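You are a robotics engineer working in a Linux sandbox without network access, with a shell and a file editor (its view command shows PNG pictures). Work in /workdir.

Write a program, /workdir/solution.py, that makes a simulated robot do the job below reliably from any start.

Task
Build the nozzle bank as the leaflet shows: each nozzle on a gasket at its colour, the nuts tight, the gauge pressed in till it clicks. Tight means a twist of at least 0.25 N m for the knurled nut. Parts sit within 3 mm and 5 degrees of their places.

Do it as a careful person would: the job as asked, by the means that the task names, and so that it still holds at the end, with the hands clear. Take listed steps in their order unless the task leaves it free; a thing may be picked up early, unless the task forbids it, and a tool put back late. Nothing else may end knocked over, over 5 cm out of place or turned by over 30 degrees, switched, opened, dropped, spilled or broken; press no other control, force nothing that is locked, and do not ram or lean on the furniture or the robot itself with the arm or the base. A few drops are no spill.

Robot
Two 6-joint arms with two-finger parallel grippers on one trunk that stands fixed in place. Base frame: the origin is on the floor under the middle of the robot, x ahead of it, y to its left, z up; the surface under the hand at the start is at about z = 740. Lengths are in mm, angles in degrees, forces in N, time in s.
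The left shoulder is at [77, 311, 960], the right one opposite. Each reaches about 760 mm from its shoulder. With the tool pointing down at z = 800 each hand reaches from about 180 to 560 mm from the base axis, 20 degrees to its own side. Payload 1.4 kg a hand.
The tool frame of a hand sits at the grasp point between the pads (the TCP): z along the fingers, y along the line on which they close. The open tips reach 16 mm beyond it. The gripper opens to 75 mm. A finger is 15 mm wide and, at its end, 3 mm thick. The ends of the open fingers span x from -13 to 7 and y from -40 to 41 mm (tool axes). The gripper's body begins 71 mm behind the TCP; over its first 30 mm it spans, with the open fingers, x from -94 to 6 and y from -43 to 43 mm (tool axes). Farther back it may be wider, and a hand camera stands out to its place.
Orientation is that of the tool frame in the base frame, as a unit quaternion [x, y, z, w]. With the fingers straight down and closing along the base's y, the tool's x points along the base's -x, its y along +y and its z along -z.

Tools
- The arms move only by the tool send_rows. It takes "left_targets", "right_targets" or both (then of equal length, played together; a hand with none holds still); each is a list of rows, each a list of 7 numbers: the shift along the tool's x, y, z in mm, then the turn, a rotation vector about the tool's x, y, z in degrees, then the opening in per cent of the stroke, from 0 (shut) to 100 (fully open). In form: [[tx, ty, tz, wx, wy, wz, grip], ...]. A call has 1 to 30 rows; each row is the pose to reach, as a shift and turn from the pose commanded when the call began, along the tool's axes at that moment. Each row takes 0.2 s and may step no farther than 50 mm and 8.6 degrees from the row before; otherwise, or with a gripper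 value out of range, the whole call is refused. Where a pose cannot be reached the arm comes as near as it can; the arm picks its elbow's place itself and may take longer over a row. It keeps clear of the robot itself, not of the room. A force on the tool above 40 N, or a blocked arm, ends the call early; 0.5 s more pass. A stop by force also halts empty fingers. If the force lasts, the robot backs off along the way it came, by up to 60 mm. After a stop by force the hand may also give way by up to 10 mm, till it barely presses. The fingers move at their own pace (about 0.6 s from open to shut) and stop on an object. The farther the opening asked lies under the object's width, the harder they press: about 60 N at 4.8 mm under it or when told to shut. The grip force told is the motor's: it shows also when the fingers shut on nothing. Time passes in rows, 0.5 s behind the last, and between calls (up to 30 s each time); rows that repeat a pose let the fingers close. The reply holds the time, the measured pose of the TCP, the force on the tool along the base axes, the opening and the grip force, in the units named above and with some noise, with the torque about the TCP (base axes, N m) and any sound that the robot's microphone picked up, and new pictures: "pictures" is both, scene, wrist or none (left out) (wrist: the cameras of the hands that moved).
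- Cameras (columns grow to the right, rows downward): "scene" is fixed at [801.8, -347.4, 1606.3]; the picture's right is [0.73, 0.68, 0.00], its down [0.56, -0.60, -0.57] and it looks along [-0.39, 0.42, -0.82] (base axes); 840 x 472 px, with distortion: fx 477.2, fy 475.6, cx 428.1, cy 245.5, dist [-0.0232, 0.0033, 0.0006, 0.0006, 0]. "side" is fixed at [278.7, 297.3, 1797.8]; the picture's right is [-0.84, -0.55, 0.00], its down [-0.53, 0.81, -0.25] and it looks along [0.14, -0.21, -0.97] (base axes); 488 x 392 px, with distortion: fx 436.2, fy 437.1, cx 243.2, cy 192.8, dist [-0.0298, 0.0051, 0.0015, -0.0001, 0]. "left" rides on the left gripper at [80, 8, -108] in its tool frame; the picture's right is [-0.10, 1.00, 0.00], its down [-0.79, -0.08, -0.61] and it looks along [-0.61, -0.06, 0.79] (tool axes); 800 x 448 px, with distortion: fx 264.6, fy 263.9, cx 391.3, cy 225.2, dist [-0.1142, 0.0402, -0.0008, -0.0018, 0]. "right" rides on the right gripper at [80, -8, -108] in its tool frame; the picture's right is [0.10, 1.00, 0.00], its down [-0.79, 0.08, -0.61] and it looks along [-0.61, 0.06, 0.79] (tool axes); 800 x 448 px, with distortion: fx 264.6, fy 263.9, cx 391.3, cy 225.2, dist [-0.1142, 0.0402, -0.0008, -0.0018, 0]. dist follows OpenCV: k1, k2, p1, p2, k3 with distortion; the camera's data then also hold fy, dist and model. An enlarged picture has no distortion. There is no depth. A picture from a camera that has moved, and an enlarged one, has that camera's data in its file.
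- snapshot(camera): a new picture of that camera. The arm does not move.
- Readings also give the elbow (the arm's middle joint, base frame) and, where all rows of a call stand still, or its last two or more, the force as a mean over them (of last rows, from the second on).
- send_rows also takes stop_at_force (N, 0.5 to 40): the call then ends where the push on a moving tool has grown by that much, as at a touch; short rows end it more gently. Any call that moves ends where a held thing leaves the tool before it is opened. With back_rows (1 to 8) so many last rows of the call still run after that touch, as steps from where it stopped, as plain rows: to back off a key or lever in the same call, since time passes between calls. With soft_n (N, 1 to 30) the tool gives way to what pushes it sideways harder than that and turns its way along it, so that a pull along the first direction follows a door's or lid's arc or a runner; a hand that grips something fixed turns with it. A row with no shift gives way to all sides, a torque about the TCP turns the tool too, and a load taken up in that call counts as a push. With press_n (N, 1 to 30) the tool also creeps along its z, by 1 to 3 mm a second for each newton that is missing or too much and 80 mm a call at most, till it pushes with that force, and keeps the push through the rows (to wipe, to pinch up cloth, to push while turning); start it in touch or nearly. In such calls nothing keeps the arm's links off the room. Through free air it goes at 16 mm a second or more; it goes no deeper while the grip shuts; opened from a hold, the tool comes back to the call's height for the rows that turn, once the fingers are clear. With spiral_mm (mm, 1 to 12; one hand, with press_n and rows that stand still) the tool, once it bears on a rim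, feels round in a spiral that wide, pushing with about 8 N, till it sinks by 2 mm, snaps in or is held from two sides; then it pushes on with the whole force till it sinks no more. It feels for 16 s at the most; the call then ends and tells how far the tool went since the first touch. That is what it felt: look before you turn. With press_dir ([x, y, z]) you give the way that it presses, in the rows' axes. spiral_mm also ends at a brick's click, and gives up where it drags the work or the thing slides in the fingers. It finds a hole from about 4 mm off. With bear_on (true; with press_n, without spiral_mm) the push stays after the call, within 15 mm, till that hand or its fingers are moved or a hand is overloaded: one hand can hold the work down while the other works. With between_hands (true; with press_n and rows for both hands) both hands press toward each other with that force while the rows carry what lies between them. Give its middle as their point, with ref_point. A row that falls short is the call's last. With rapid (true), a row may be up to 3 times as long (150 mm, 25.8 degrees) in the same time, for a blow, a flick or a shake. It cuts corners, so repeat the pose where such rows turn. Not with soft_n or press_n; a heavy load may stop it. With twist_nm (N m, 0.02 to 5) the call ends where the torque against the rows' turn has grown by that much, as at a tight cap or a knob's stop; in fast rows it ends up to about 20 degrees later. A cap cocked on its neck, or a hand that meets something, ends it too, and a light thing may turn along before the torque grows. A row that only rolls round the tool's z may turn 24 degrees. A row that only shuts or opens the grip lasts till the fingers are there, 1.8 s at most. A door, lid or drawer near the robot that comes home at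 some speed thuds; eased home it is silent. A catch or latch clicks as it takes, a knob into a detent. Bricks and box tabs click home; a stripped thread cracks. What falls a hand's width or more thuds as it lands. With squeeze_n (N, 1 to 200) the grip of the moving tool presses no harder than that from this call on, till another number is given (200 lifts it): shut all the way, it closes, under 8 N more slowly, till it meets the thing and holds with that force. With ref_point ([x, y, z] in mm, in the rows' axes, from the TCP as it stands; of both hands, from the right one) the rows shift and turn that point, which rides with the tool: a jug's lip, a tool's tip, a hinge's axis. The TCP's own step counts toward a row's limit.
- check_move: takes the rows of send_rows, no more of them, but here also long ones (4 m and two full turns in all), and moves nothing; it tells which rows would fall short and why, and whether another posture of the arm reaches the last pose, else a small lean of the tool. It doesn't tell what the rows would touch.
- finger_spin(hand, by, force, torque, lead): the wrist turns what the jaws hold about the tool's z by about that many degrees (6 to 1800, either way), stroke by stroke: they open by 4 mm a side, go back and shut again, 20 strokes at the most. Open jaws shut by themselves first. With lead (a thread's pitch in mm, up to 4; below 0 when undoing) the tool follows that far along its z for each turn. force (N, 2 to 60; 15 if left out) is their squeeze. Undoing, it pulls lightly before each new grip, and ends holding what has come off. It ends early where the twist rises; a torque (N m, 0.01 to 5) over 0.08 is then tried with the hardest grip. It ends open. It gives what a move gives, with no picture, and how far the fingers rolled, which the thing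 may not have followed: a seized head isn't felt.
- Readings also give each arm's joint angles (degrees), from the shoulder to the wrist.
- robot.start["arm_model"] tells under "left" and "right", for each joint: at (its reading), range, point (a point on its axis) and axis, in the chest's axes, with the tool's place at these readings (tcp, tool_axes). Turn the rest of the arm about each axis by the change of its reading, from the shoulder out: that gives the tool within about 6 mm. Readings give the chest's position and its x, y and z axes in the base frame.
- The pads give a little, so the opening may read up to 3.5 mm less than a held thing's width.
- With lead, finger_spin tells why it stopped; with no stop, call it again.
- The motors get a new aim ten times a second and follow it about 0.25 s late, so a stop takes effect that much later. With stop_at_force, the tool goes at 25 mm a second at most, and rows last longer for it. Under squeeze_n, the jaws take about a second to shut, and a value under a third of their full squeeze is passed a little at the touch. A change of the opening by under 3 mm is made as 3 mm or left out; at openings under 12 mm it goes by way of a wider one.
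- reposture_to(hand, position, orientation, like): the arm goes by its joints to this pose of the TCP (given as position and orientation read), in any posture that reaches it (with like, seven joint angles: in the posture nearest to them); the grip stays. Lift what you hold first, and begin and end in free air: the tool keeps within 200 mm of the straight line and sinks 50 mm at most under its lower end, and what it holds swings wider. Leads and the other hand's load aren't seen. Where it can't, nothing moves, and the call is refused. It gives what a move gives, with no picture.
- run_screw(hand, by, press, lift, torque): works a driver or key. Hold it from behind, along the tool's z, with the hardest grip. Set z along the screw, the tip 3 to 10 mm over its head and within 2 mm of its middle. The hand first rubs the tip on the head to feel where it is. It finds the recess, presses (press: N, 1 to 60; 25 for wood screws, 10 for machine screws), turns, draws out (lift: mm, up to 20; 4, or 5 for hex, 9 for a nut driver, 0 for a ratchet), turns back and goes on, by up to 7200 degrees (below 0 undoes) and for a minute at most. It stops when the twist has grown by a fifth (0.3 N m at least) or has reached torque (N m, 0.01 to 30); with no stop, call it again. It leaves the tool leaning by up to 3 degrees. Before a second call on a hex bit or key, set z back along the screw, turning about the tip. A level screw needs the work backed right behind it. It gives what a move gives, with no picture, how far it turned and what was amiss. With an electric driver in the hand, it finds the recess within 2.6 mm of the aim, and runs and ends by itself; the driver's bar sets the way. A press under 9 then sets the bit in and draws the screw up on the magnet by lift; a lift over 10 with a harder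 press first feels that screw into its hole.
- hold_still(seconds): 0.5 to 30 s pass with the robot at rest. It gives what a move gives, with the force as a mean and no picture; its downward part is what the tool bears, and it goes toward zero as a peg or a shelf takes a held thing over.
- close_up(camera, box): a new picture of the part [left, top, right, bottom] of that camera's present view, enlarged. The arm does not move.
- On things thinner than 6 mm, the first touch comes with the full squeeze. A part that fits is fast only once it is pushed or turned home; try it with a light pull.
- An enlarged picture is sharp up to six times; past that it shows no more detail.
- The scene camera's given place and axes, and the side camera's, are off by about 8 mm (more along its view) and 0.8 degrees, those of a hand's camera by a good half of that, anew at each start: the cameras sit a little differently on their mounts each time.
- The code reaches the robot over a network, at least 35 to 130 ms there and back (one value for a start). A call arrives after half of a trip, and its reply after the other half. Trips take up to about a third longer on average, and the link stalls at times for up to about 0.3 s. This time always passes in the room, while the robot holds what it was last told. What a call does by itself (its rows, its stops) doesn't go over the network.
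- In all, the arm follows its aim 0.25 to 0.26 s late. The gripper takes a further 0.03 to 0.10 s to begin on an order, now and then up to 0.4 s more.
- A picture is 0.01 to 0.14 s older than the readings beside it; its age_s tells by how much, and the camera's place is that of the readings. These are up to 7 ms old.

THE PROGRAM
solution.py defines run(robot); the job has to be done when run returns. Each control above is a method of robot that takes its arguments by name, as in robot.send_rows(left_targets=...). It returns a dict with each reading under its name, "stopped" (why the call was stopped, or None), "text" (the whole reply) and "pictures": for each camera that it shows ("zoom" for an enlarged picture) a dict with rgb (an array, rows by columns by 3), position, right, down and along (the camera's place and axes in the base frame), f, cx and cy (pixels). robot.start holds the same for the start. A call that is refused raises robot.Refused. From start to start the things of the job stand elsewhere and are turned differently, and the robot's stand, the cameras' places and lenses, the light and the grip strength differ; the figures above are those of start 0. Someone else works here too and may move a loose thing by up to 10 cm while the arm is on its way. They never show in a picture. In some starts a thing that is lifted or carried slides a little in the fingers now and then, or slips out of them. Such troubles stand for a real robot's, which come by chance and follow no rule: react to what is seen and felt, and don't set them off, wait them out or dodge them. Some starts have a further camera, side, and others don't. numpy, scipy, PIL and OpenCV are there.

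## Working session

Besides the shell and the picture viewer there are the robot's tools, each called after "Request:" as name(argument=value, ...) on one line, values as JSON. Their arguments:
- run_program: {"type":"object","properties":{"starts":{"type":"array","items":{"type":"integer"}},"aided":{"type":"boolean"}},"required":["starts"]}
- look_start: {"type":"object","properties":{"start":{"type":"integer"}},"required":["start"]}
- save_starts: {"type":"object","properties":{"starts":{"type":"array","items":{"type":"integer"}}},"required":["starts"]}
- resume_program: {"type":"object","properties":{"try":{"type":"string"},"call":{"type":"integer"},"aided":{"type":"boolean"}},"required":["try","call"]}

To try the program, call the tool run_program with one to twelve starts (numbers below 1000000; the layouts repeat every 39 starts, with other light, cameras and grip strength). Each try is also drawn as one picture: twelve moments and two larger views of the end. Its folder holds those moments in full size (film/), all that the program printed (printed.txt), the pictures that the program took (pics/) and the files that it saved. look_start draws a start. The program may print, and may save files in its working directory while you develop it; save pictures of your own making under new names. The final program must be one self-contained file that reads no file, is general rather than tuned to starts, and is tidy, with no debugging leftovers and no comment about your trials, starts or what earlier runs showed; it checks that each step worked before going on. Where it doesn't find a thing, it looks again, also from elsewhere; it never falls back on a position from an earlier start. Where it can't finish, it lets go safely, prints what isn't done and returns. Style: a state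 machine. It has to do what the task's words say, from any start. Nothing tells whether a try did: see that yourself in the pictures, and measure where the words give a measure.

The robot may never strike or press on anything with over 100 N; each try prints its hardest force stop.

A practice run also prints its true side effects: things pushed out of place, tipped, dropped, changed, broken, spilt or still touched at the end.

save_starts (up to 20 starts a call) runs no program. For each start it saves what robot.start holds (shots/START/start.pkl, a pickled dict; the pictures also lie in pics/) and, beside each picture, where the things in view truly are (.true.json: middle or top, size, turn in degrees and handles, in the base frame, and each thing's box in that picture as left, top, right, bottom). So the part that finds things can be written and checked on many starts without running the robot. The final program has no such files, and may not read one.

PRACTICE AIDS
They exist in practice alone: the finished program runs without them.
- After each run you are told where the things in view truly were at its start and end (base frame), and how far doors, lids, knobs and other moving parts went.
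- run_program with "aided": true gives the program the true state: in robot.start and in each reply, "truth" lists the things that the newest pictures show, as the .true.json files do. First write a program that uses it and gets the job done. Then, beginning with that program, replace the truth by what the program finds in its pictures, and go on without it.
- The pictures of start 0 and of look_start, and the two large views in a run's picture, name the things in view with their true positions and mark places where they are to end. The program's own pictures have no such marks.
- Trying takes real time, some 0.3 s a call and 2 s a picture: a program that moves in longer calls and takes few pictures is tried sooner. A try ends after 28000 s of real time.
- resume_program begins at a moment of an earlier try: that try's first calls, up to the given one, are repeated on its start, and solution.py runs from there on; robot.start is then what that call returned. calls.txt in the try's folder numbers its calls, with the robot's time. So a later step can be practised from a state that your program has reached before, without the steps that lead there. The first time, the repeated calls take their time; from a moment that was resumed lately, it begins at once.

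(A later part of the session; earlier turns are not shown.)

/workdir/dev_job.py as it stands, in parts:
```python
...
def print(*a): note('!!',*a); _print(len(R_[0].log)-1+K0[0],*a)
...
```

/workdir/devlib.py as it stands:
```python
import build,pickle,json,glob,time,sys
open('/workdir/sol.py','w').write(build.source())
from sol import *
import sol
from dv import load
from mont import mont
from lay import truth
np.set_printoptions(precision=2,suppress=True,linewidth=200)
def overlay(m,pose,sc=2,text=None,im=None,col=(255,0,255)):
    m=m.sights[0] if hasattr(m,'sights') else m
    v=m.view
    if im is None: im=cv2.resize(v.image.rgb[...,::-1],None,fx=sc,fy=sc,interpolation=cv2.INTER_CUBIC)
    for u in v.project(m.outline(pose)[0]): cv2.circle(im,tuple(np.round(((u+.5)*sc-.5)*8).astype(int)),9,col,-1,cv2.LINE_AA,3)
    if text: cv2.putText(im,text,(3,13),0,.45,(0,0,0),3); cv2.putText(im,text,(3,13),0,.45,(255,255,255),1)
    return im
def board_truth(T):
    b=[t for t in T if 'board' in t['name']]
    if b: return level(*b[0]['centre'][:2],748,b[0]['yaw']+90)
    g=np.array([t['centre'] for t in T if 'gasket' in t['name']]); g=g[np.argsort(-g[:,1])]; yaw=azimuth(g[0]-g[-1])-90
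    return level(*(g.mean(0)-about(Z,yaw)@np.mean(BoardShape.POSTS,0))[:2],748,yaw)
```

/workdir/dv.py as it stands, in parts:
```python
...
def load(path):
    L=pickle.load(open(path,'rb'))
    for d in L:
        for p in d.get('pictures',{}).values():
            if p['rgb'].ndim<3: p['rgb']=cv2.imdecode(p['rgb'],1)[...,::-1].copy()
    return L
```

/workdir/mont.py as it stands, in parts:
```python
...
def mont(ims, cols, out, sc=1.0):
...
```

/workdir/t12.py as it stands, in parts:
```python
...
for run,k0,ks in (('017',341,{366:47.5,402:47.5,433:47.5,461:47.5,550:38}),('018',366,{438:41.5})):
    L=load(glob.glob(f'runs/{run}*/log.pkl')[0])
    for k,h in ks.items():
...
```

Request:
run_program(starts=[0,1,2,3], aided=true)

```text
start 0: the program ran to its end; ended at 1933 s after 878 calls; force stops 1, the hardest at 40 N; side effects: none; picture: runs/019_start0/film.png
truly, at the start (base frame, mm): manifold block middle [567.0, 34.0, 778.0], turned -104.0 degrees; white gasket middle [450.0, 223.0, 759.0], turned -90.0 degrees; yellow nozzle middle [507.0, 263.0, 769.0], turned 171.0 degrees; white gasket middle [450.0, 161.0, 759.0], turned -90.0 degrees; blue nozzle middle [351.0, 421.0, 761.0], turned 52.0 degrees; white gasket middle [450.0, 2.0, 759.0], turned -90.0 degrees; green nozzle middle [291.0, 188.0, 761.0], turned 130.0 degrees; white gasket middle [450.0, -60.0, 759.0], turned -90.0 degrees; red nozzle middle [513.0, 393.0, 769.0], turned 28.0 degrees; knurled nut middle [414.0, -191.0, 758.0], turned 2.0 degrees; knurled nut middle [423.0, -276.0, 758.0], turned 81.0 degrees; knurled nut middle [522.0, -197.0, 758.0], turned -90.0 degrees; knurled nut middle [597.0, -271.0, 758.0], turned 143.0 degrees; vacuum gauge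 middle [353.0, -153.0, 759.0], turned -28.0 degrees; nozzle bank board middle [568.0, 55.0, 754.0], turned -90.0 degrees
truly, at the end (base frame, mm): manifold block middle [295.0, -41.0, 770.0], turned -107.0 degrees; white gasket middle [326.0, 47.0, 792.0], turned -103.0 degrees; yellow nozzle middle [507.0, 263.0, 769.0], turned 171.0 degrees; white gasket middle [281.0, 1.0, 778.0], turned -144.0 degrees; blue nozzle middle [351.0, 421.0, 761.0], turned 52.0 degrees; white gasket middle [306.0, -20.0, 792.0], turned -145.0 degrees; green nozzle middle [291.0, 188.0, 761.0], turned 130.0 degrees; white gasket middle [286.0, -86.0, 792.0], turned -89.0 degrees; red nozzle middle [513.0, 393.0, 769.0], turned 27.0 degrees; knurled nut middle [414.0, -191.0, 758.0], turned 2.0 degrees; knurled nut middle [423.0, -276.0, 758.0], turned 81.0 degrees; knurled nut middle [522.0, -197.0, 758.0], turned -90.0 degrees; knurled nut middle [597.0, -271.0, 758.0], turned 143.0 degrees; vacuum gauge middle [353.0, -153.0, 759.0], turned -28.0 degrees; gas meter middle [240.0, -735.0, 940.0], turned 180.0 degrees; dust cap middle [305.0, -750.0, 1075.0], turned -180.0 degrees
53 Setback: the left arm was stopped: stopped in row 23 (left hand): the force on the tool passed its limit at 40 N (the readings are from after the stop); the commanded pose is now the measured one
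154 Setback: the gasket does not sit on its place
197 Setback: there is no way to take the gasket
240 Setback: there is no way to take the gasket
283 Setback: there is no way to take the gasket
326 Setback: there is no way to take the gasket
369 Setback: there is no way to take the gasket
434 Setback: there is no way to take the gasket
480 Setback: there is no way to take the gasket
557 Setback: there is no way to take the gasket
608 Setback: there is no way to take the gasket
659 Setback: there is no way to take the gasket
710 Setback: there is no way to take the gasket
761 Setback: there is no way to take the gasket
824 Setback: the gasket is not in the fingers
875 Setback: there is no way to take the gasket
878 Not done: put on the gasket at the red port; put on the yellow nozzle at the yellow port; put on the blue nozzle at the blue port; put on the green nozzle at the green port; put on the red nozzle at the red port; put on the nut at the yellow port; put on the nut at the blue port; put on the nut at the green port; put on the nut at the red port; tighten the nut at the yellow port; tighten the nut at the blue port; tighten the nut at the green port; tighten the nut at the red port; press in the gauge at the gauge port

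start 1: the program ran to its end; ended at 1547 s after 685 calls; force stops 0; side effects: none; picture: runs/019_start1/film.png
truly, at the start (base frame, mm): manifold block middle [534.0, 116.0, 778.0], turned -88.0 degrees; white gasket middle [400.0, 123.0, 759.0], turned -90.0 degrees; yellow nozzle middle [460.0, 190.0, 769.0], turned -90.0 degrees; white gasket middle [400.0, 61.0, 759.0], turned -90.0 degrees; blue nozzle middle [229.0, 227.0, 761.0], turned -150.0 degrees; white gasket middle [400.0, -98.0, 759.0], turned -90.0 degrees; green nozzle middle [337.0, 198.0, 752.0], turned -90.0 degrees; white gasket middle [400.0, -160.0, 759.0], turned -90.0 degrees; red nozzle middle [442.0, 350.0, 752.0], turned 29.0 degrees; knurled nut middle [359.0, -283.0, 756.0], turned -104.0 degrees; knurled nut middle [440.0, -417.0, 756.0], turned -147.0 degrees; knurled nut middle [484.0, -275.0, 758.0], turned -32.0 degrees; knurled nut middle [558.0, -373.0, 758.0], turned -49.0 degrees; vacuum gauge middle [403.0, -225.0, 773.0], turned -90.0 degrees; nozzle bank board middle [518.0, -45.0, 754.0], turned -90.0 degrees; gas meter middle [190.0, -835.0, 940.0], turned 180.0 degrees
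truly, at the end (base frame, mm): manifold block middle [309.0, -45.0, 770.0], turned -89.0 degrees; white gasket middle [312.0, 49.0, 792.0], turned -87.0 degrees; yellow nozzle middle [309.0, 39.0, 817.0], turned -88.0 degrees; white gasket middle [314.0, -22.0, 792.0], turned -87.0 degrees; blue nozzle middle [313.0, -21.0, 815.0], turned -129.0 degrees; white gasket middle [314.0, -91.0, 792.0], turned -95.0 degrees; green nozzle middle [336.0, 199.0, 752.0], turned -88.0 degrees; white gasket middle [316.0, -162.0, 792.0], turned -91.0 degrees; red nozzle middle [442.0, 350.0, 752.0], turned 29.0 degrees; knurled nut middle [359.0, -283.0, 756.0], turned -104.0 degrees; knurled nut middle [440.0, -417.0, 756.0], turned -147.0 degrees; knurled nut middle [484.0, -275.0, 758.0], turned -32.0 degrees; knurled nut middle [558.0, -373.0, 758.0], turned -50.0 degrees; vacuum gauge middle [403.0, -225.0, 773.0], turned -90.0 degrees; gas meter middle [190.0, -835.0, 940.0], turned 180.0 degrees; dust cap middle [255.0, -850.0, 1075.0], turned -180.0 degrees
196 Setback: the green nozzle is not in the fingers
257 Setback: the green nozzle is not in the fingers
320 Setback: the green nozzle is not in the fingers
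380 Setback: the green nozzle is not in the fingers
424 Setback: a part has left the yellow port
474 Setback: there is no way to take the gasket
525 Setback: there is no way to take the gasket
576 Setback: there is no way to take the gasket
630 Setback: the left arm does not reach that far
632 Setback: there is no way to take the gasket
682 Setback: there is no way to take the gasket
685 Not done: put on the gasket at the yellow port; put on the yellow nozzle at the yellow port; put on the green nozzle at the green port; put on the red nozzle at the red port; put on the nut at the yellow port; put on the nut at the blue port; put on the nut at the green port; put on the nut at the red port; tighten the nut at the yellow port; tighten the nut at the blue port; tighten the nut at the green port; tighten the nut at the red port; press in the gauge at the gauge port

start 2: the program ran to its end; ended at 632 s after 300 calls; force stops 2, the hardest at 40 N; side effects: nb block is still touched; picture: runs/019_start2/film.png
truly, at the start (base frame, mm): manifold block middle [613.0, -89.0, 778.0], turned 84.0 degrees; white gasket middle [450.0, 173.0, 759.0], turned -90.0 degrees; yellow nozzle middle [510.0, 240.0, 769.0], turned -90.0 degrees; white gasket middle [450.0, 111.0, 759.0], turned -90.0 degrees; blue nozzle middle [424.0, 332.0, 769.0], turned -4.0 degrees; white gasket middle [450.0, -48.0, 759.0], turned -90.0 degrees; green nozzle middle [316.0, 289.0, 761.0], turned 53.0 degrees; white gasket middle [450.0, -110.0, 759.0], turned -90.0 degrees; red nozzle middle [508.0, 336.0, 769.0], turned -113.0 degrees; knurled nut middle [308.0, -244.0, 750.0], turned 20.0 degrees; knurled nut middle [439.0, -361.0, 757.0], turned -96.0 degrees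; knurled nut middle [522.0, -247.0, 758.0], turned -90.0 degrees; knurled nut middle [555.0, -353.0, 758.0], turned 150.0 degrees; vacuum gauge middle [359.0, -154.0, 759.0], turned -60.0 degrees; nozzle bank board middle [568.0, 5.0, 754.0], turned -90.0 degrees
truly, at the end (base frame, mm): manifold block middle [326.0, 63.0, 770.0], turned 71.0 degrees; white gasket middle [450.0, 173.0, 759.0], turned -90.0 degrees; yellow nozzle middle [510.0, 240.0, 769.0], turned -90.0 degrees; white gasket middle [450.0, 111.0, 759.0], turned -90.0 degrees; blue nozzle middle [424.0, 332.0, 769.0], turned -4.0 degrees; white gasket middle [450.0, -48.0, 759.0], turned -90.0 degrees; green nozzle middle [316.0, 289.0, 761.0], turned 53.0 degrees; white gasket middle [450.0, -110.0, 759.0], turned -90.0 degrees; red nozzle middle [508.0, 336.0, 769.0], turned -113.0 degrees; knurled nut middle [308.0, -244.0, 750.0], turned 20.0 degrees; knurled nut middle [439.0, -362.0, 757.0], turned -96.0 degrees; knurled nut middle [522.0, -247.0, 758.0], turned -90.0 degrees; knurled nut middle [555.0, -353.0, 758.0], turned 151.0 degrees; vacuum gauge middle [359.0, -154.0, 759.0], turned -60.0 degrees; nozzle bank board middle [568.0, 5.0, 754.0], turned -90.0 degrees
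51 Setback: the fingers do not get round the block
105 Setback: the right arm was stopped: stopped in row 19 (right hand): the force on the tool passed its limit at 40 N (the readings are from after the stop); the commanded pose is now the measured one
158 Setback: the right arm was stopped: stopped in row 3 (right hand): the force on the tool passed its limit at 40 N (the readings are from after the stop); the commanded pose is now the measured one
162 Setback: the block is not where it was
202 Setback: the block is nowhere to be seen
242 Setback: the block is nowhere to be seen
296 Setback: the right arm was stopped: out of reach
297 Setback: the right arm was stopped: out of reach
298 Setback: the right arm was stopped: out of reach
299 Setback: the right arm was stopped: out of reach
300 Setback: the right arm was stopped: out of reach
300 Not done: put on the gasket at the red port; put on the gasket at the green port; put on the gasket at the blue port; put on the gasket at the yellow port; put on the red nozzle at the red port; put on the green nozzle at the green port; put on the blue nozzle at the blue port; put on the yellow nozzle at the yellow port; put on the nut at the red port; put on the nut at the green port; put on the nut at the blue port; put on the nut at the yellow port; tighten the nut at the red port; tighten the nut at the green port; tighten the nut at the blue port; tighten the nut at the yellow port; press in the gauge at the gauge port

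start 3: the program ran to its end; ended at 976 s after 439 calls; force stops 0; side effects: none; picture: runs/019_start3/film.png
truly, at the start (base frame, mm): manifold block middle [568.0, -30.0, 778.0], turned 90.0 degrees; white gasket middle [400.0, 223.0, 759.0], turned -90.0 degrees; yellow nozzle middle [460.0, 290.0, 769.0], turned -90.0 degrees; white gasket middle [400.0, 161.0, 759.0], turned -90.0 degrees; blue nozzle middle [264.0, 308.0, 761.0], turned -69.0 degrees; white gasket middle [400.0, 2.0, 759.0], turned -90.0 degrees; green nozzle middle [386.0, 273.0, 769.0], turned -73.0 degrees; white gasket middle [400.0, -60.0, 759.0], turned -90.0 degrees; red nozzle middle [427.0, 414.0, 769.0], turned -88.0 degrees; knurled nut middle [352.0, -190.0, 755.0], turned -166.0 degrees; knurled nut middle [181.0, -196.0, 750.0], turned 138.0 degrees; knurled nut middle [472.0, -197.0, 758.0], turned -90.0 degrees; knurled nut middle [489.0, -289.0, 758.0], turned -14.0 degrees; vacuum gauge middle [299.0, -124.0, 759.0], turned 111.0 degrees; nozzle bank board middle [518.0, 55.0, 754.0], turned -90.0 degrees
truly, at the end (base frame, mm): manifold block middle [301.0, 105.0, 770.0], turned 90.0 degrees; white gasket middle [297.0, 221.0, 792.0], turned -87.0 degrees; yellow nozzle middle [460.0, 290.0, 769.0], turned -90.0 degrees; white gasket middle [297.0, 151.0, 792.0], turned -93.0 degrees; blue nozzle middle [264.0, 308.0, 761.0], turned -69.0 degrees; white gasket middle [295.0, 79.0, 799.0], turned -83.0 degrees; green nozzle middle [386.0, 273.0, 769.0], turned -73.0 degrees; white gasket middle [400.0, -60.0, 759.0], turned -90.0 degrees; red nozzle middle [427.0, 414.0, 769.0], turned -88.0 degrees; knurled nut middle [352.0, -190.0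, 755.0], turned -166.0 degrees; knurled nut middle [181.0, -196.0, 750.0], turned 138.0 degrees; knurled nut middle [472.0, -197.0, 758.0], turned -90.0 degrees; knurled nut middle [489.0, -289.0, 758.0], turned -14.0 degrees; vacuum gauge middle [299.0, -124.0, 759.0], turned 111.0 degrees; gas meter middle [190.0, -735.0, 940.0], turned 180.0 degrees; dust cap middle [255.0, -750.0, 1075.0], turned -180.0 degrees
46 Setback: the right arm was stopped: stopped in row 21 (right hand): the arm was blocked; the commanded pose is now the measured one
163 Setback: the gasket does not sit on its place
210 Setback: there is no way to take the gasket
258 Setback: the gasket is not where it was
300 Setback: there is no way to take the gasket
346 Setback: there is no way to take the gasket
394 Setback: the gasket is not where it was
436 Setback: there is no way to take the gasket
439 Not done: put on the gasket at the blue port; put on the gasket at the yellow port; put on the red nozzle at the red port; put on the green nozzle at the green port; put on the blue nozzle at the blue port; put on the yellow nozzle at the yellow port; put on the nut at the red port; put on the nut at the green port; put on the nut at the blue port; put on the nut at the yellow port; tighten the nut at the red port; tighten the nut at the green port; tighten the nut at the blue port; tighten the nut at the yellow port; press in the gauge at the gauge port
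```

```bash
cd /workdir; for s in 0 1; do echo == $s; grep -v 'fit b' runs/019_start$s/notes.txt | head -90; done
```

```text
== 0
0 SURVEY 
38   missing [] [9, 9]
38 FETCH_BLOCK 
47   settle [-1.   0.9 -1.5  0.3  0.5 -0.1]
50   settle [-0.5  0.9  0.4 -0.1  0.1 -0.1]
51   round left block 23 [-1.7  0.2  2.2]
52   shut 31.5 60.5
53 !! Setback: the left arm was stopped: stopped in row 23 (left hand): the force on the tool passed its limit at 40 N (the readings are from after the stop); the commanded pose is now the measured one
53 RECOVER 
57 SURVEY 
94   missing [] [9, 9]
94 FETCH_BLOCK 
103   settle [-0.7 -0.7 -0.9  0.   0.1 -0.2]
104   round left block 20 [-1.4  0.5  1.2]
105   shut 31.5 59.8
107   lifted 817.0 [543.5  51.4 812.4] 0.8 [25.3 61.8 35.8 63.2 93.3 11.9] 15.768265711593154
113 PICK gasket
115   fit gasket 0.71 1.00 [-0.9  0.1  1.1 -0.5 -2.6 -0. ]
119   settle [ 0.1  0.3  1.   0.1 -0.   0. ]
120   round left gasket 0 [-1.5  0.1 -0.5]
121   shut 28.5 6.7
122 FIT gasket
125   fit gasket 0.68 1.00 [-1.8  0.   0.7  2.2 -1.7 -0.3]
128   settle [-0.7  0.1 -0.3 -0.2  0.4  0.2]
129   insert yellow True [0.4 0.7 4.4]
133   fit gasket 0.70 0.92 [ 0.2 -0.1 -0.5 -0.1  0.5  0. ]
133   sits gasket yellow True False
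133 PICK gasket
135   fit gasket 0.71 1.00 [-0.2 -0.2  0.9 -0.6 -1.7  0. ]
139   settle [-0.8  0.1  0.3  0.2  0.  -0.1]
140   round left gasket 0 [-1.  -0.4  0.3]
141   shut 28.5 7.2
142 FIT gasket
145   fit gasket 0.69 1.00 [-1.5  0.1  0.7  1.7 -1.9 -0.2]
149   settle [ 0.2 -0.1 -0.7 -0.2  0.5  0. ]
150   insert blue True [-0.5 -1.2  5.5]
154   fit gasket 0.27 0.72 [-0.   0.1 -1.9 -4.3 -1.4  0. ]
154   sits gasket blue False False
154 !! Setback: the gasket does not sit on its place
154 RECOVER gasket
156 SURVEY 
193   missing [] [9, 9]
193 INSPECT gasket
197   fit gasket 0.69 0.90 [ 0.  -0.1 -0.4  0.2  0.7  0. ]
197   sits gasket yellow True False
197 !! Setback: there is no way to take the gasket
197 RECOVER gasket
199 SURVEY 
236   missing [] [9, 9]
236 INSPECT gasket
240   fit gasket 0.67 0.92 [ 0.1 -0.1 -0.5 -0.   0.9  0. ]
240   sits gasket yellow True False
240 !! Setback: there is no way to take the gasket
240 RECOVER gasket
242 SURVEY 
279   missing [] [9, 9]
279 INSPECT gasket
283   fit gasket 0.67 0.92 [ 0.1 -0.  -0.5  0.2  0.7  0. ]
283   sits gasket yellow True False
283 !! Setback: there is no way to take the gasket
283 RECOVER gasket
285 SURVEY 
322   missing [] [9, 9]
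322 INSPECT gasket
326   fit gasket 0.71 0.90 [ 0.1 -0.1 -0.4  0.2  0.7  0. ]
326   sits gasket yellow True False
326 !! Setback: there is no way to take the gasket
326 RECOVER gasket
328 SURVEY 
365   missing [] [9, 9]
365 INSPECT gasket
369   fit gasket 0.71 0.92 [ 0.1 -0.1 -0.5  0.1  0.9 -0. ]
369   sits gasket yellow True False
369 !! Setback: there is no way to take the gasket
369 RECOVER gasket
371 SURVEY 
408   missing [] [9, 9]
408 INSPECT gasket
412   fit gasket 0.69 0.92 [ 0.1 -0.1 -0.5  0.2  0.7 -0. ]
412   sits gasket yellow True False
412 PICK gasket
414   fit gasket 0.73 1.00 [-0.8  0.3  0.8  1.2 -1.5 -0. ]
420   settle [ 0.1  0.5 -0.5 -0.1 -0.1 -0.1]
421   round left gasket 0 [-0.7 -1.   0.7]
422   shut 28.1 7.5
423 FIT gasket
426   fit gasket 0.67 1.00 [-0.4  0.3 -0.6  0.8 -0.3 -0.1]
429   settle [ 0.5 -0.6  0.5  0.   0.1  0.1]
430   insert blue True [-0.3 -1.1  7.7]
434   fit gasket 0.70 0.92 [ 0.  -0.3  0.2 -0.1  1.6 -0. ]
== 1
0 SURVEY 
38   missing [] [9, 9]
38 FETCH_BLOCK 
49   settle [ 0.  -1.3  1.2 -0.  -0.4 -0.3]
50   round left block 8 [-1.1  1.8  1.9]
51   shut 31.5 50.9
53   lifted 819.8 [519.6 134.2 807.5] 0.9 [18.6 57.2 44.9 67.9 93.2 18.9] 17.25190441822617
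59 PICK gasket
61   fit gasket 0.71 1.00 [-0.7 -0.3  1.3 -0.3 -2.3 -0. ]
66   settle [ 0.1  0.2  1.   0.1 -0.  -0.1]
67   round left gasket 0 [ 0.  -0.2 -1. ]
68   shut 28.5 6.1
69 FIT gasket
72   fit gasket 0.63 1.00 [-2.  -0.   0.   4.5 -1.2  0.6]
78   settle [ 0.8  0.2  0.2 -0.1  0.   0.1]
79   insert yellow True [-0.3 -1.3  6.8]
83   fit gasket 0.68 0.92 [ 0.3  0.   0.7 -0.3  1.5  0. ]
83   sits gasket yellow True False
83 PICK gasket
85   fit gasket 0.71 1.00 [-0.4 -0.5  1.3 -0.1 -1.9 -0. ]
90   settle [-0.6  0.4 -0.6  0.2  0.1  0. ]
91   round left gasket 0 [-0.  -0.1 -0.7]
92   shut 28.5 6.7
93 FIT gasket
96   fit gasket 0.69 1.00 [-0.8  0.3 -0.7 -4.7 -0.6 -0.8]
98   settle [ 0.  -0.1  1.4  0.1 -0.1 -0.2]
99   insert blue True [-0.9 -0.7  7.9]
103   fit gasket 0.60 0.92 [ 0.1 -0.1  1.  -0.4  2.1 -0. ]
103   sits gasket blue True False
103 PICK gasket
106   fit gasket 0.71 1.00 [ 0.2  0.7  1.4  0.1 -1.  -0. ]
110   settle [-0.3  0.5  1.  -0.2  0.3  0.1]
111   round right gasket 0 [-0.3  0.9 -1.7]
112   shut 28.5 7.7
113 FIT gasket
116   fit gasket 0.70 1.00 [-0.3  0.3 -0.8  4.5 -1.3  0.6]
120   settle [-0.6 -0.5 -0.3 -0.2  0.2  0.1]
121   insert green True [-0.5  0.   7.9]
125   fit gasket 0.68 0.92 [ 0.1  0.5  0.1 -0.4  1.1 -0. ]
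125   sits gasket green True False
125 PICK gasket
127   fit gasket 0.69 1.00 [-0.5 -0.1  1.8  0.2 -1.2  0. ]
128   settle [-0.1  0.4  0.2 -0.1 -0.   0.1]
129   round right gasket 0 [0.1 0.1 0.1]
130   shut 28.6 5.6
131 FIT gasket
134   fit gasket 0.55 1.00 [-1.3  0.3 -0.4  4.  -1.4  0.5]
139   settle [ 0.6 -0.1 -1.6 -0.1  0.  -0.1]
140   insert red True [-0.2 -0.3  7. ]
144   fit gasket 0.70 0.92 [ 0.2 -0.   0.3 -0.5  1.4 -0. ]
144   sits gasket red True False
144 PICK yellow nozzle
147   fit yellow 0.56 1.00 [ 0.9  0.1  0.2 -0.5 -0.1  0. ]
148   settle [ 0.7 -0.5  0.8 -0.  -0.4 -0.1]
149   round left yellow nozzle 0 [-2.3 -1.1 -1.7]
150   shut 19.8 19.2
151 FIT yellow nozzle
154   fit yellow 0.50 1.00 [ 0.1  0.1 -0.8  0.3 -0.8  0. ]
159   settle [ 0.2  0.4 -1.  -0.1 -0.2  0.1]
160   insert yellow True [-0.3 -1.   0.1]
164   fit yellow 0.54 1.00 [ 0.1  0.2  0.9  0.4 -1.   0. ]
164   sits yellow nozzle yellow True False
164 PICK blue nozzle
171   settle [ 1.2  0.4 -1.1  0.  -0.1 -0. ]
172   round left blue nozzle 6 [-1.   0.5 -0.6]
173   shut 19.4 20.0
174 FIT blue nozzle
182   settle [-0.9 -0.2 -1.   0.1  0.1 -0.1]
183   insert blue True [ 0.4 -0.5  0.2]
187   sits blue nozzle blue True False
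187 PICK green nozzle
189   fit green 0.48 1.00 [ 1.1  0.1 -1.4  0.   0.8  0.2]
194   settle [ 0.3 -1.3 -1.6  0.1 -0.  -0.1]
195   round left green nozzle 17 [-0.4 -1.7  1.2]
196   shut 26.9 20.6
196 !! Setback: the green nozzle is not in the fingers
196 RECOVER green nozzle
199 SURVEY 
236   missing [] [9, 9]
236 INSPECT green nozzle
240   fit yellow 0.50 1.00 [ 0.2  0.3  0.5  0.5 -1.1  0. ]
240   sits yellow nozzle yellow True False
243   sits blue nozzle blue True False
247   fit gasket 0.63 0.90 [ 0.   0.3  0.4 -1.3  0.6  0. ]
247   sits gasket green True False
250   fit gasket 0.64 0.92 [ 0.2 -0.   0.2 -0.7  1.1  0. ]
250   sits gasket red True False
250 PICK green nozzle
253   fit green 0.54 1.00 [ 1.8 -0.  -1.8  0.   0.5 -0.1]
255   settle [-0.5 -0.9 -1.1 -0.  -0.4 -0.1]
```

```bash
cd /workdir; ls -la --time-style=full-iso runs/019_start*/notes.txt runs/019_start*/state_38.pkl runs/019_start*/film.png; for s in 2 3; do echo == $s; grep -v 'fit b' runs/019_start$s/notes.txt | head -70; done; grep -v 'fit b' runs/019_start1/notes.txt | sed -n 90,170p
```

```text
-rw-r--r-- 1 agent agent 1504035 1970-01-01 00:00:00.000000000 +0000 runs/019_start0/film.png
-rw-r--r-- 1 agent agent   11953 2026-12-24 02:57:01.874671265 +0000 runs/019_start0/notes.txt
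-rw-r--r-- 1 agent agent   18654 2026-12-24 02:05:31.639064325 +0000 runs/019_start0/state_38.pkl
-rw-r--r-- 1 agent agent 1419358 1970-01-01 00:00:00.000000000 +0000 runs/019_start1/film.png
-rw-r--r-- 1 agent agent   11994 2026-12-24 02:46:56.560752796 +0000 runs/019_start1/notes.txt
-rw-r--r-- 1 agent agent   18654 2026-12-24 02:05:48.325186953 +0000 runs/019_start1/state_38.pkl
-rw-r--r-- 1 agent agent 1473275 1970-01-01 00:00:00.000000000 +0000 runs/019_start2/film.png
-rw-r--r-- 1 agent agent    3957 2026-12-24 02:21:22.259898849 +0000 runs/019_start2/notes.txt
-rw-r--r-- 1 agent agent   18654 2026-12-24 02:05:33.773756665 +0000 runs/019_start2/state_38.pkl
-rw-r--r-- 1 agent agent 1503220 1970-01-01 00:00:00.000000000 +0000 runs/019_start3/film.png
-rw-r--r-- 1 agent agent    6924 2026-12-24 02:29:43.176670501 +0000 runs/019_start3/notes.txt
-rw-r--r-- 1 agent agent   18654 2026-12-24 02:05:35.581382349 +0000 runs/019_start3/state_38.pkl
== 2
0 SURVEY 
38   missing [] [9, 9]
38 FETCH_BLOCK 
44   settle [-1.1 -0.6 -0.6 -0.3  0.6  0. ]
48   settle [ 0.9  0.5  0.5 -0.   0.   0. ]
50   settle [-0.2 -0.2  1.  -0.2  0.1  0.1]
51 !! Setback: the fingers do not get round the block
51 RECOVER 
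53 SURVEY 
91   missing [] [9, 9]
91 FETCH_BLOCK 
95   settle [-0.1  1.   0.7 -0.   0.  -0. ]
98   settle [ 0.2  0.5 -0.4 -0.2  0.3 -0. ]
102   settle [-0.1 -0.4 -2.7 -0.2  0.1 -0.1]
103   round right block 25 [ 0.5 -2.1  1.6]
104   shut 31.5 56.6
105 !! Setback: the right arm was stopped: stopped in row 19 (right hand): the force on the tool passed its limit at 40 N (the readings are from after the stop); the commanded pose is now the measured one
105 RECOVER 
109 SURVEY 
147   missing [] [9, 9]
147 FETCH_BLOCK 
150   settle [ 0.4 -0.3 -1.7 -0.4 -0.1 -0.1]
153   settle [ 0.1  0.3  1.7 -0.2  0.1 -0. ]
154   round right block 25 [-3.   1.3  2.6]
155   shut 31.4 57.0
157   lifted 805.8 [ 611.9 -111.5  795.7] 1.5 [ 22.3  66.7  30.5  62.9 106.5  36.8] 16.864105509032857
158 !! Setback: the right arm was stopped: stopped in row 3 (right hand): the force on the tool passed its limit at 40 N (the readings are from after the stop); the commanded pose is now the measured one
158 RECOVER 
162 !! Setback: the block is not where it was
162 RECOVER 
164 SURVEY 
202 !! Setback: the block is nowhere to be seen
202 RECOVER 
204 SURVEY 
242 !! Setback: the block is nowhere to be seen
242 RECOVER 
244 SURVEY 
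282   missing [] [9, 9]
282 FETCH_BLOCK 
288   settle [ 0.8  0.2 -1.2 -0.  -0.  -0.1]
289   round right block 22 [-1.9 -0.4  2.4]
290   shut 31.7 57.1
292   lifted 805.8 [ 574.8 -116.7  789.5] 6.3 [ 23.2  59.7  44.8  58.6 104.1  25.9] 18.115815918280873
296 !! Setback: the right arm was stopped: out of reach
296 RECOVER 
297 !! Setback: the right arm was stopped: out of reach
297 RECOVER 
298 !! Setback: the right arm was stopped: out of reach
298 RECOVER 
299 !! Setback: the right arm was stopped: out of reach
299 RECOVER 
300 !! Setback: the right arm was stopped: out of reach
300 !! Not done: put on the gasket at the red port; put on the gasket at the green port; put on the gasket at the blue port; put on the gasket at the yellow port; put on the red nozzle at the red port; put on the green nozzle at the green port; put on the blue nozzle at the blue port; put on the yellow nozzle at the yellow port; put on the nut at the red port; put on the nut at the green port; put on the nut at the blue port; put on the nut at the yellow port; tighten the nut at the red port; tighten the nut at the green port; tighten the nut at the blue port; tighten the nut at the yellow port; press in the gauge at the gauge port
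== 3
0 SURVEY 
38   missing [] [9, 9]
38 FETCH_BLOCK 
43   settle [-0.8  0.3 -1.5 -0.2  0.4 -0.1]
44   round right block 20 [-1.6 -0.2  1.1]
45   shut 31.5 57.3
46 !! Setback: the right arm was stopped: stopped in row 21 (right hand): the arm was blocked; the commanded pose is now the measured one
46 RECOVER 
50 SURVEY 
84   missing [] [9, 9]
84 FETCH_BLOCK 
92   settle [-0.6  1.2 -0.8  0.1  0.2  0.1]
93   round right block 16 [ 1.7 -1.3  0.2]
94   shut 31.5 56.7
96   lifted 817.0 [520.5 -53.8 809.3] 0.2 [26.5 57.  45.2 61.  96.7 31.2] 16.4786158063255
102 PICK gasket
105   fit gasket 0.73 1.00 [ 0.6 -0.4  1.4 -0.2 -2.4  0. ]
108   settle [ 0.3 -0.6  0.9  0.2  0.5 -0. ]
109   round left gasket 0 [1.3 0.7 0.5]
110   shut 28.3 9.0
111 FIT gasket
114   fit gasket 0.63 1.00 [-0.9  0.2 -0.2 -2.4 -0.7 -0.3]
118   settle [-0.3  0.6 -0.3 -0.  -0.2 -0. ]
119   insert red True [-0.6 -0.4  6. ]
123   fit gasket 0.69 0.92 [ 0.2 -0.1 -0.2  0.   0.7  0. ]
123   sits gasket red True False
123 PICK gasket
125   fit gasket 0.72 1.00 [-0.4 -0.4  1.5 -0.5 -2.6 -0. ]
128   settle [ 0.1 -0.1  0.  -0.1  0.2 -0.2]
129   round left gasket 0 [ 0.5 -0.1 -0. ]
130   shut 28.6 6.3
131 FIT gasket
134   fit gasket 0.68 1.00 [-1.1  0.2 -0.1 -2.8 -1.  -0.5]
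136   settle [ 0.2 -0.5  0.4 -0.2 -0.2 -0.1]
137   insert green True [-0.3 -0.3  8.3]
141   fit gasket 0.64 0.90 [ 0.1 -0.2 -0.4  0.3  0.5  0. ]
141   sits gasket green True False
141 PICK gasket
144   fit gasket 0.71 1.00 [-0.  -0.1  1.  -0.2 -1.6  0. ]
148   settle [ 0.1  0.1  0.1  0.4  0.2 -0.1]
149   round right gasket 0 [-0.5  0.7 -1.2]
150   shut 28.6 6.7
151 FIT gasket
154   fit gasket 0.68 1.00 [-0.7  0.4  0.8  0.2 -1.6 -0.1]
158   settle [0.4 0.7 0.7 0.4 0.3 0.2]
159   insert blue True [-1.1  0.6  6.9]
163   fit gasket 0.26 0.89 [-0.   0.3 -1.   1.6 -0.1 -0. ]
163   sits gasket blue False False
163 !! Setback: the gasket does not sit on its place
163 RECOVER gasket
165 SURVEY 
203   missing [] [9, 9]
203 INSPECT gasket
207   fit gasket 0.58 0.92 [ 0.  -0.2 -1.2 -0.1  0.3 -0. ]
207   sits gasket green True False
210   fit gasket 0.65 0.92 [ 0.1 -0.2 -0.8 -0.2  0.9  0. ]
210   sits gasket red True False
210 !! Setback: there is no way to take the gasket
210 RECOVER gasket
212 SURVEY 
249   missing [] [9, 9]
249 INSPECT gasket
253   fit gasket 0.58 0.92 [ 0.1 -0.2 -0.8  0.1  0.6 -0. ]
253   sits gasket green True False
256   fit gasket 0.65 0.92 [ 0.2 -0.1 -0.6  0.1  0.5  0. ]
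256   sits gasket red True False
256 PICK gasket
258   fit gasket 0.03 1.00 [-3.2  6.5  0.8  0.2  0.7 -0. ]
258 !! Setback: the gasket is not where it was
258 RECOVER gasket
255   settle [-0.5 -0.9 -1.1 -0.  -0.4 -0.1]
256   round left green nozzle 17 [ 0.5 -0.9 -0.8]
257   shut 26.7 17.7
257 !! Setback: the green nozzle is not in the fingers
257 RECOVER green nozzle
260 SURVEY 
297   missing [] [9, 9]
297 FETCH_BLOCK green nozzle
304   settle [-0.7  0.4 -0.2  0.3  0.1 -0. ]
305   round left block 5 [-0.7 -1.  -0.6]
306   shut 31.7 51.0
308   lifted 819.8 [301.6 -32.1 802.9] 0.8 [49.1 39.6 78.7 59.2 89.3 48.7] 18.18883615164848
314 PICK green nozzle
316   fit green 0.47 1.00 [-0.4 -0.9 -1.6  0.   0.8  1.5]
318   settle [-0.8 -0.1 -0.9  0.2  0.1  0. ]
319   round left green nozzle 17 [ 1.6 -0.3  0.1]
320   shut 26.6 19.4
320 !! Setback: the green nozzle is not in the fingers
320 RECOVER green nozzle
323 SURVEY 
360   missing [] [9, 9]
360 INSPECT green nozzle
364   fit yellow 0.51 1.00 [ 0.2 -0.   0.5  0.1 -1.3  0. ]
364   sits yellow nozzle yellow True False
367   sits blue nozzle blue True False
371   fit gasket 0.47 0.92 [-0.2  0.2  0.8 -0.1  1.  -0. ]
371   sits gasket green True False
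374   fit gasket 0.67 0.92 [ 0.2  0.1  0.2 -0.3  1.2 -0. ]
374   sits gasket red True False
374 PICK green nozzle
377   fit green 0.47 1.00 [ 1.1 -0.3 -0.7 -0.  -0.6  0.3]
378   settle [ 0.4  0.2 -0.5  0.1 -0.1 -0.1]
379   round left green nozzle 17 [-1.2 -0.7 -0.2]
380   shut 26.6 19.3
380 !! Setback: the green nozzle is not in the fingers
380 RECOVER green nozzle
383 SURVEY 
420   missing [] [9, 9]
420 INSPECT green nozzle
424   fit yellow 0.13 1.00 [-0.6  0.2  2.2 -0.2  1.6  0. ]
424   sits yellow nozzle yellow False False
424   fit gasket 0.24 0.76 [-0.   0.2 -1.6 -0.2 -0.1 -0. ]
424   sits gasket yellow False False
424 !! Setback: a part has left the yellow port
424 RECOVER green nozzle
426 SURVEY 
463   missing ['yellow nozzle'] [9, 9]
463 INSPECT green nozzle
467   sits blue nozzle blue True False
471   fit gasket 0.42 0.92 [-0.2  0.2  0.7  1.4  0.5 -0. ]
471   sits gasket green True False
474   fit gasket 0.64 0.92 [ 0.2  0.   0.1 -0.6  1.3 -0. ]
474   sits gasket red True False
474 !! Setback: there is no way to take the gasket
474 RECOVER gasket
476 SURVEY 
514   missing ['yellow nozzle'] [9, 9]
514 INSPECT gasket
518   sits blue nozzle blue True False
522   fit gasket 0.64 0.92 [ 0.   0.4  0.2 -1.   0.8  0. ]
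522   sits gasket green True False
525   fit gasket 0.67 0.92 [ 0.2  0.   0.2 -0.6  1.  -0. ]
525   sits gasket red True False
525 !! Setback: there is no way to take the gasket
525 RECOVER gasket
527 SURVEY 
565   missing ['yellow nozzle'] [9, 9]
565 INSPECT gasket
569   sits blue nozzle blue True False
573   fit gasket 0.63 0.92 [ 0.   0.4  0.3 -0.7  1.   0. ]
573   sits gasket green True False
576   fit gasket 0.67 0.92 [ 0.2  0.   0.3 -0.7  1.4  0. ]
576   sits gasket red True False
576 !! Setback: there is no way to take the gasket
576 RECOVER gasket
578 SURVEY 
616   missing ['yellow nozzle'] [9, 9]
616 INSPECT gasket
620   sits blue nozzle blue True False
624   fit gasket 0.59 0.92 [-0.   0.3  0.7 -1.9  0.2 -0. ]
624   sits gasket green True False
```

```bash
cd /workdir; cat kept.py dv.py mont.py replay.py aims.py
```

```text
from devlib import *
SH={'gasket':GASKET,'nut':NUT,'gauge':GAUGE,'beam':BEAM,'board':STOCKED_BOARD,**NOZZLES,'block':BLOCK}
def cov(cs): return [(SH[n] if isinstance(n,str) else hand_shape(round(n)),Pose(p,R)) for n,p,R in cs]
def view(d,L,k):
    if d['rgb'] is None:
        want='zoom' if d['dist'] is None else None
        for j in (k,k-1,k-2):
            ps=[p for c,p in L[j].get('pictures',{}).items() if (c=='zoom')==(want=='zoom')]
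            if ps: rgb=ps[0]['rgb']; break
    else: rgb=cv2.imdecode(d['rgb'],1)
    if 'whole' in d: return Crop(view(d['whole'],L,k),Image(rgb),d['focal'],d['centre'],Pose(*d['cam']))
    return View(Image(rgb),d['focal'],d['centre'],d['dist'],Pose(*d['cam']),cov(d['covers']))
def sights(kp,L,k): return [Sight(view(v,L,k),SH[kp['shape']],cov(c)) for v,c in kp['sights']]
import pickle, cv2, numpy as np
from scipy.spatial.transform import Rotation as Rot
np.set_printoptions(precision=2,suppress=True,linewidth=200)
def load(path):
    L=pickle.load(open(path,'rb'))
    for d in L:
        for p in d.get('pictures',{}).values():
            if p['rgb'].ndim<3: p['rgb']=cv2.imdecode(p['rgb'],1)[...,::-1].copy()
    return L
import sys, cv2, numpy as np
def mont(ims, cols, out, sc=1.0):
    ims=[cv2.imread(i) if isinstance(i,str) else i for i in ims]
    ims=[cv2.resize(i,None,fx=sc,fy=sc,interpolation=cv2.INTER_AREA if sc<1 else cv2.INTER_CUBIC) for i in ims]
    h=max(i.shape[0] for i in ims); w=max(i.shape[1] for i in ims)
    rows=(len(ims)+cols-1)//cols
    M=np.zeros((rows*h,cols*w,3),np.uint8)
    for k,i in enumerate(ims):
        M[(k//cols)*h:(k//cols)*h+i.shape[0],(k%cols)*w:(k%cols)*w+i.shape[1]]=i
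    cv2.imwrite(out,M)
if __name__=='__main__':
    mont(sys.argv[4:],int(sys.argv[2]),sys.argv[1],float(sys.argv[3]))
"""replay(run, hook): runs that try's own solution.py against its log"""
import pickle,cv2,types,numpy as np,os,sys
from dv import load
class Stop(BaseException): pass
class Fake:
    class Refused(Exception): pass
    def __init__(s,L,upto,each): s.L=L; s.start=L[0]; s.k=0; s.upto=upto; s.each=each
    def __getattr__(s,name):
        def call(**kw):
            if s.each: s.each(s.k)
            if s.k>=s.upto or s.k+1>=len(s.L): raise Stop()
            s.k+=1; d=s.L[s.k]; assert d['call']==name,(s.k,name,d['call'])
            if 'refused' in d: raise s.Refused(d['refused'])
            return d
        return call
def module(run):
    src=open(f'{run}/solution.py').read().split('# ---- development recorder')[0]
    M=types.ModuleType('rsol'); sys.modules['rsol']=M; exec(compile(src,'rsol','exec'),M.__dict__); return M
def replay(run,upto,each=None,M=None):
    M=M or module(run); L=load(f'{run}/log.pkl'); R=Fake(L,upto,None); job=M.Job(R)
    if each: R.each=lambda k: each(k,job,M,L)
    try: job.run()
    except Stop: pass
    return job,M,L
from devlib import *
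class FR:
    def __init__(s,st): s.start=st
def aims(L,name):
    """per call: (k, rows of aims, q measured)"""
    arm=Arm(FR(L[0]),name); ch=arm.chain; aim=arm.q.copy(); out=[]
    for k,d in enumerate(L[1:],1):
        if d['call']=='reposture_to' and d['kw']['hand']==name:
            aim=np.delete(d['kw']['like'],2); arm.take(d); out.append((k,aim[None],arm.q.copy())); continue
        rows=d['kw'].get(name+'_targets')
        if rows is None: continue
        rows=np.array(rows); P=ch.pose(aim)@Pose().moved(rows[:,:6]); A=[]
        for i in range(len(rows)):
            aim,_=ch.solve(P[i],aim,0); A.append(aim)
        arm.take(d); out.append((k,np.array(A),arm.q.copy()))
    return arm,out
if __name__=='__main__':
    L=load('runs/015_start0/log.pkl'); arm,out=aims(L,'left'); q0=None
    for k,A,q in out:
        if 39<=k<=53 or 92<=k<=131:
            print(k,len(A),'dq',(q-q0).round(2),'aim-q',(A[-1]-q).round(2), 'F',L[k]['left_force'])
        q0=q
```

```bash
cd /workdir; cat > show.py <<'E'
"""show.py RUNDIR k1 k2 ... : montage of the pictures at those calls"""
import sys,glob,pickle,cv2,numpy as np
from mont import mont
def pics(run,ks):
    L=pickle.load(open(glob.glob(f'runs/{run}*')[0]+'/log.pkl','rb')); out=[]
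    for k in ks:
        for c,p in L[k].get('pictures',{}).items():
            im=cv2.imdecode(p['rgb'],1); im=cv2.resize(im,(800,448)); cv2.putText(im,f'{run} {k} {c}',(4,16),0,.55,(0,0,255),2); out.append(im)
    return out
if __name__=='__main__':
    ims=[]
    for a in sys.argv[1:]:
        run,ks=a.split(':'); ims+=pics(run,map(int,ks.split(',')))
    mont(ims,2 if len(ims)<7 else 3,'v/a.png',0.8 if len(ims)<7 else 0.62)
E
python3 show.py 019_start0:145,153,154 019_start3:154,162,163
```

```text
(no output)
```

View /workdir/v/a.png

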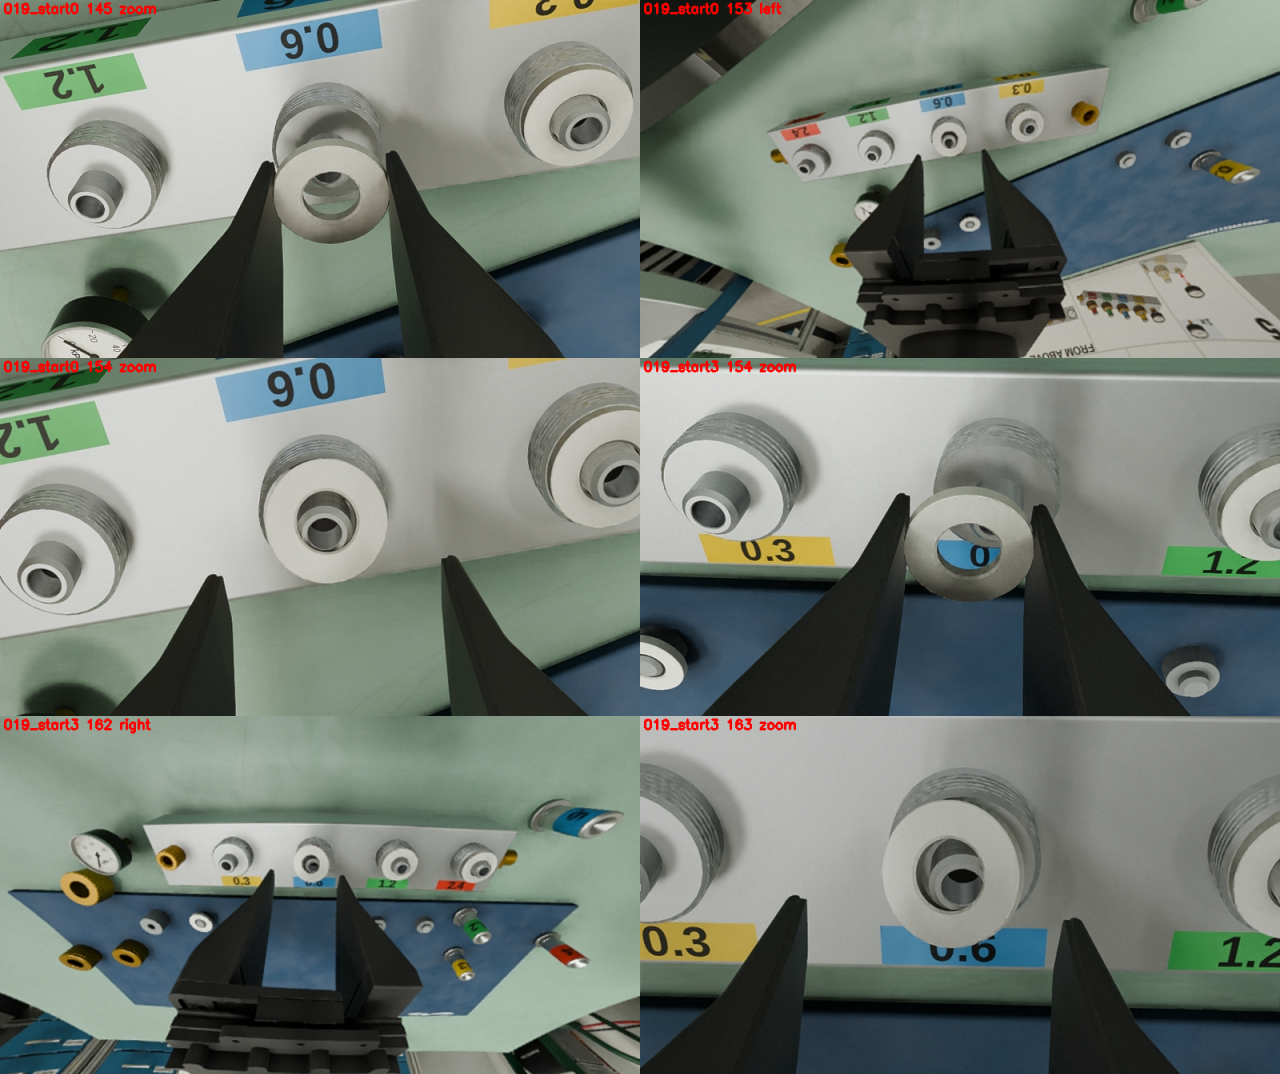

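```bash
cd /workdir; python3 - <<'E'
import pickle,glob
for f in sorted(glob.glob('runs/*/log.pkl')):
    try: L=pickle.load(open(f,'rb'))
    except Exception as e: print(f,e); continue
    seen=set()
    for k,d in enumerate(L):
        for h in ('left','right'):
            w=d.get(h+'_grip_width'); F=d.get(h+'_finger_force')
            if w and 22<w<30 and F>3: seen.add((round(w,1),round(F)))
    print(f,sorted(seen)[:30])
E
python3 show.py 019_start1:189,253,424,423,364,314
```

```text
runs/004_start5/log.pkl []
runs/005_start21/log.pkl []
runs/006_start21/log.pkl []
runs/007_start0/log.pkl []
runs/008_start0/log.pkl []
runs/009_start21/log.pkl []
runs/010_start21/log.pkl []
runs/011_start0/log.pkl []
runs/011_start3/log.pkl []
runs/012_start3/log.pkl []
runs/013_start1/log.pkl []
runs/013_start12/log.pkl []
runs/013_start13/log.pkl []
runs/013_start26/log.pkl []
runs/013_start8/log.pkl []
runs/014_start0/log.pkl []
runs/015_start0/log.pkl [(28.5, 8), (28.5, 9)]
runs/016_start0/log.pkl [(27.8, 7), (27.8, 8), (28.1, 4), (28.1, 5), (28.5, 7), (28.5, 8)]
runs/017_start0/log.pkl []
runs/018_start0/log.pkl []
runs/019_start0/log.pkl [(27.8, 5), (27.8, 6), (28.1, 7), (28.1, 8), (28.5, 7), (28.5, 8)]
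runs/019_start1/log.pkl [(26.6, 19), (26.7, 18), (26.9, 21), (28.5, 6), (28.5, 7), (28.5, 8), (28.6, 5), (28.6, 6)]
runs/019_start2/log.pkl []
runs/019_start3/log.pkl [(28.3, 5), (28.3, 6), (28.3, 8), (28.3, 9), (28.6, 6), (28.6, 7)]
```

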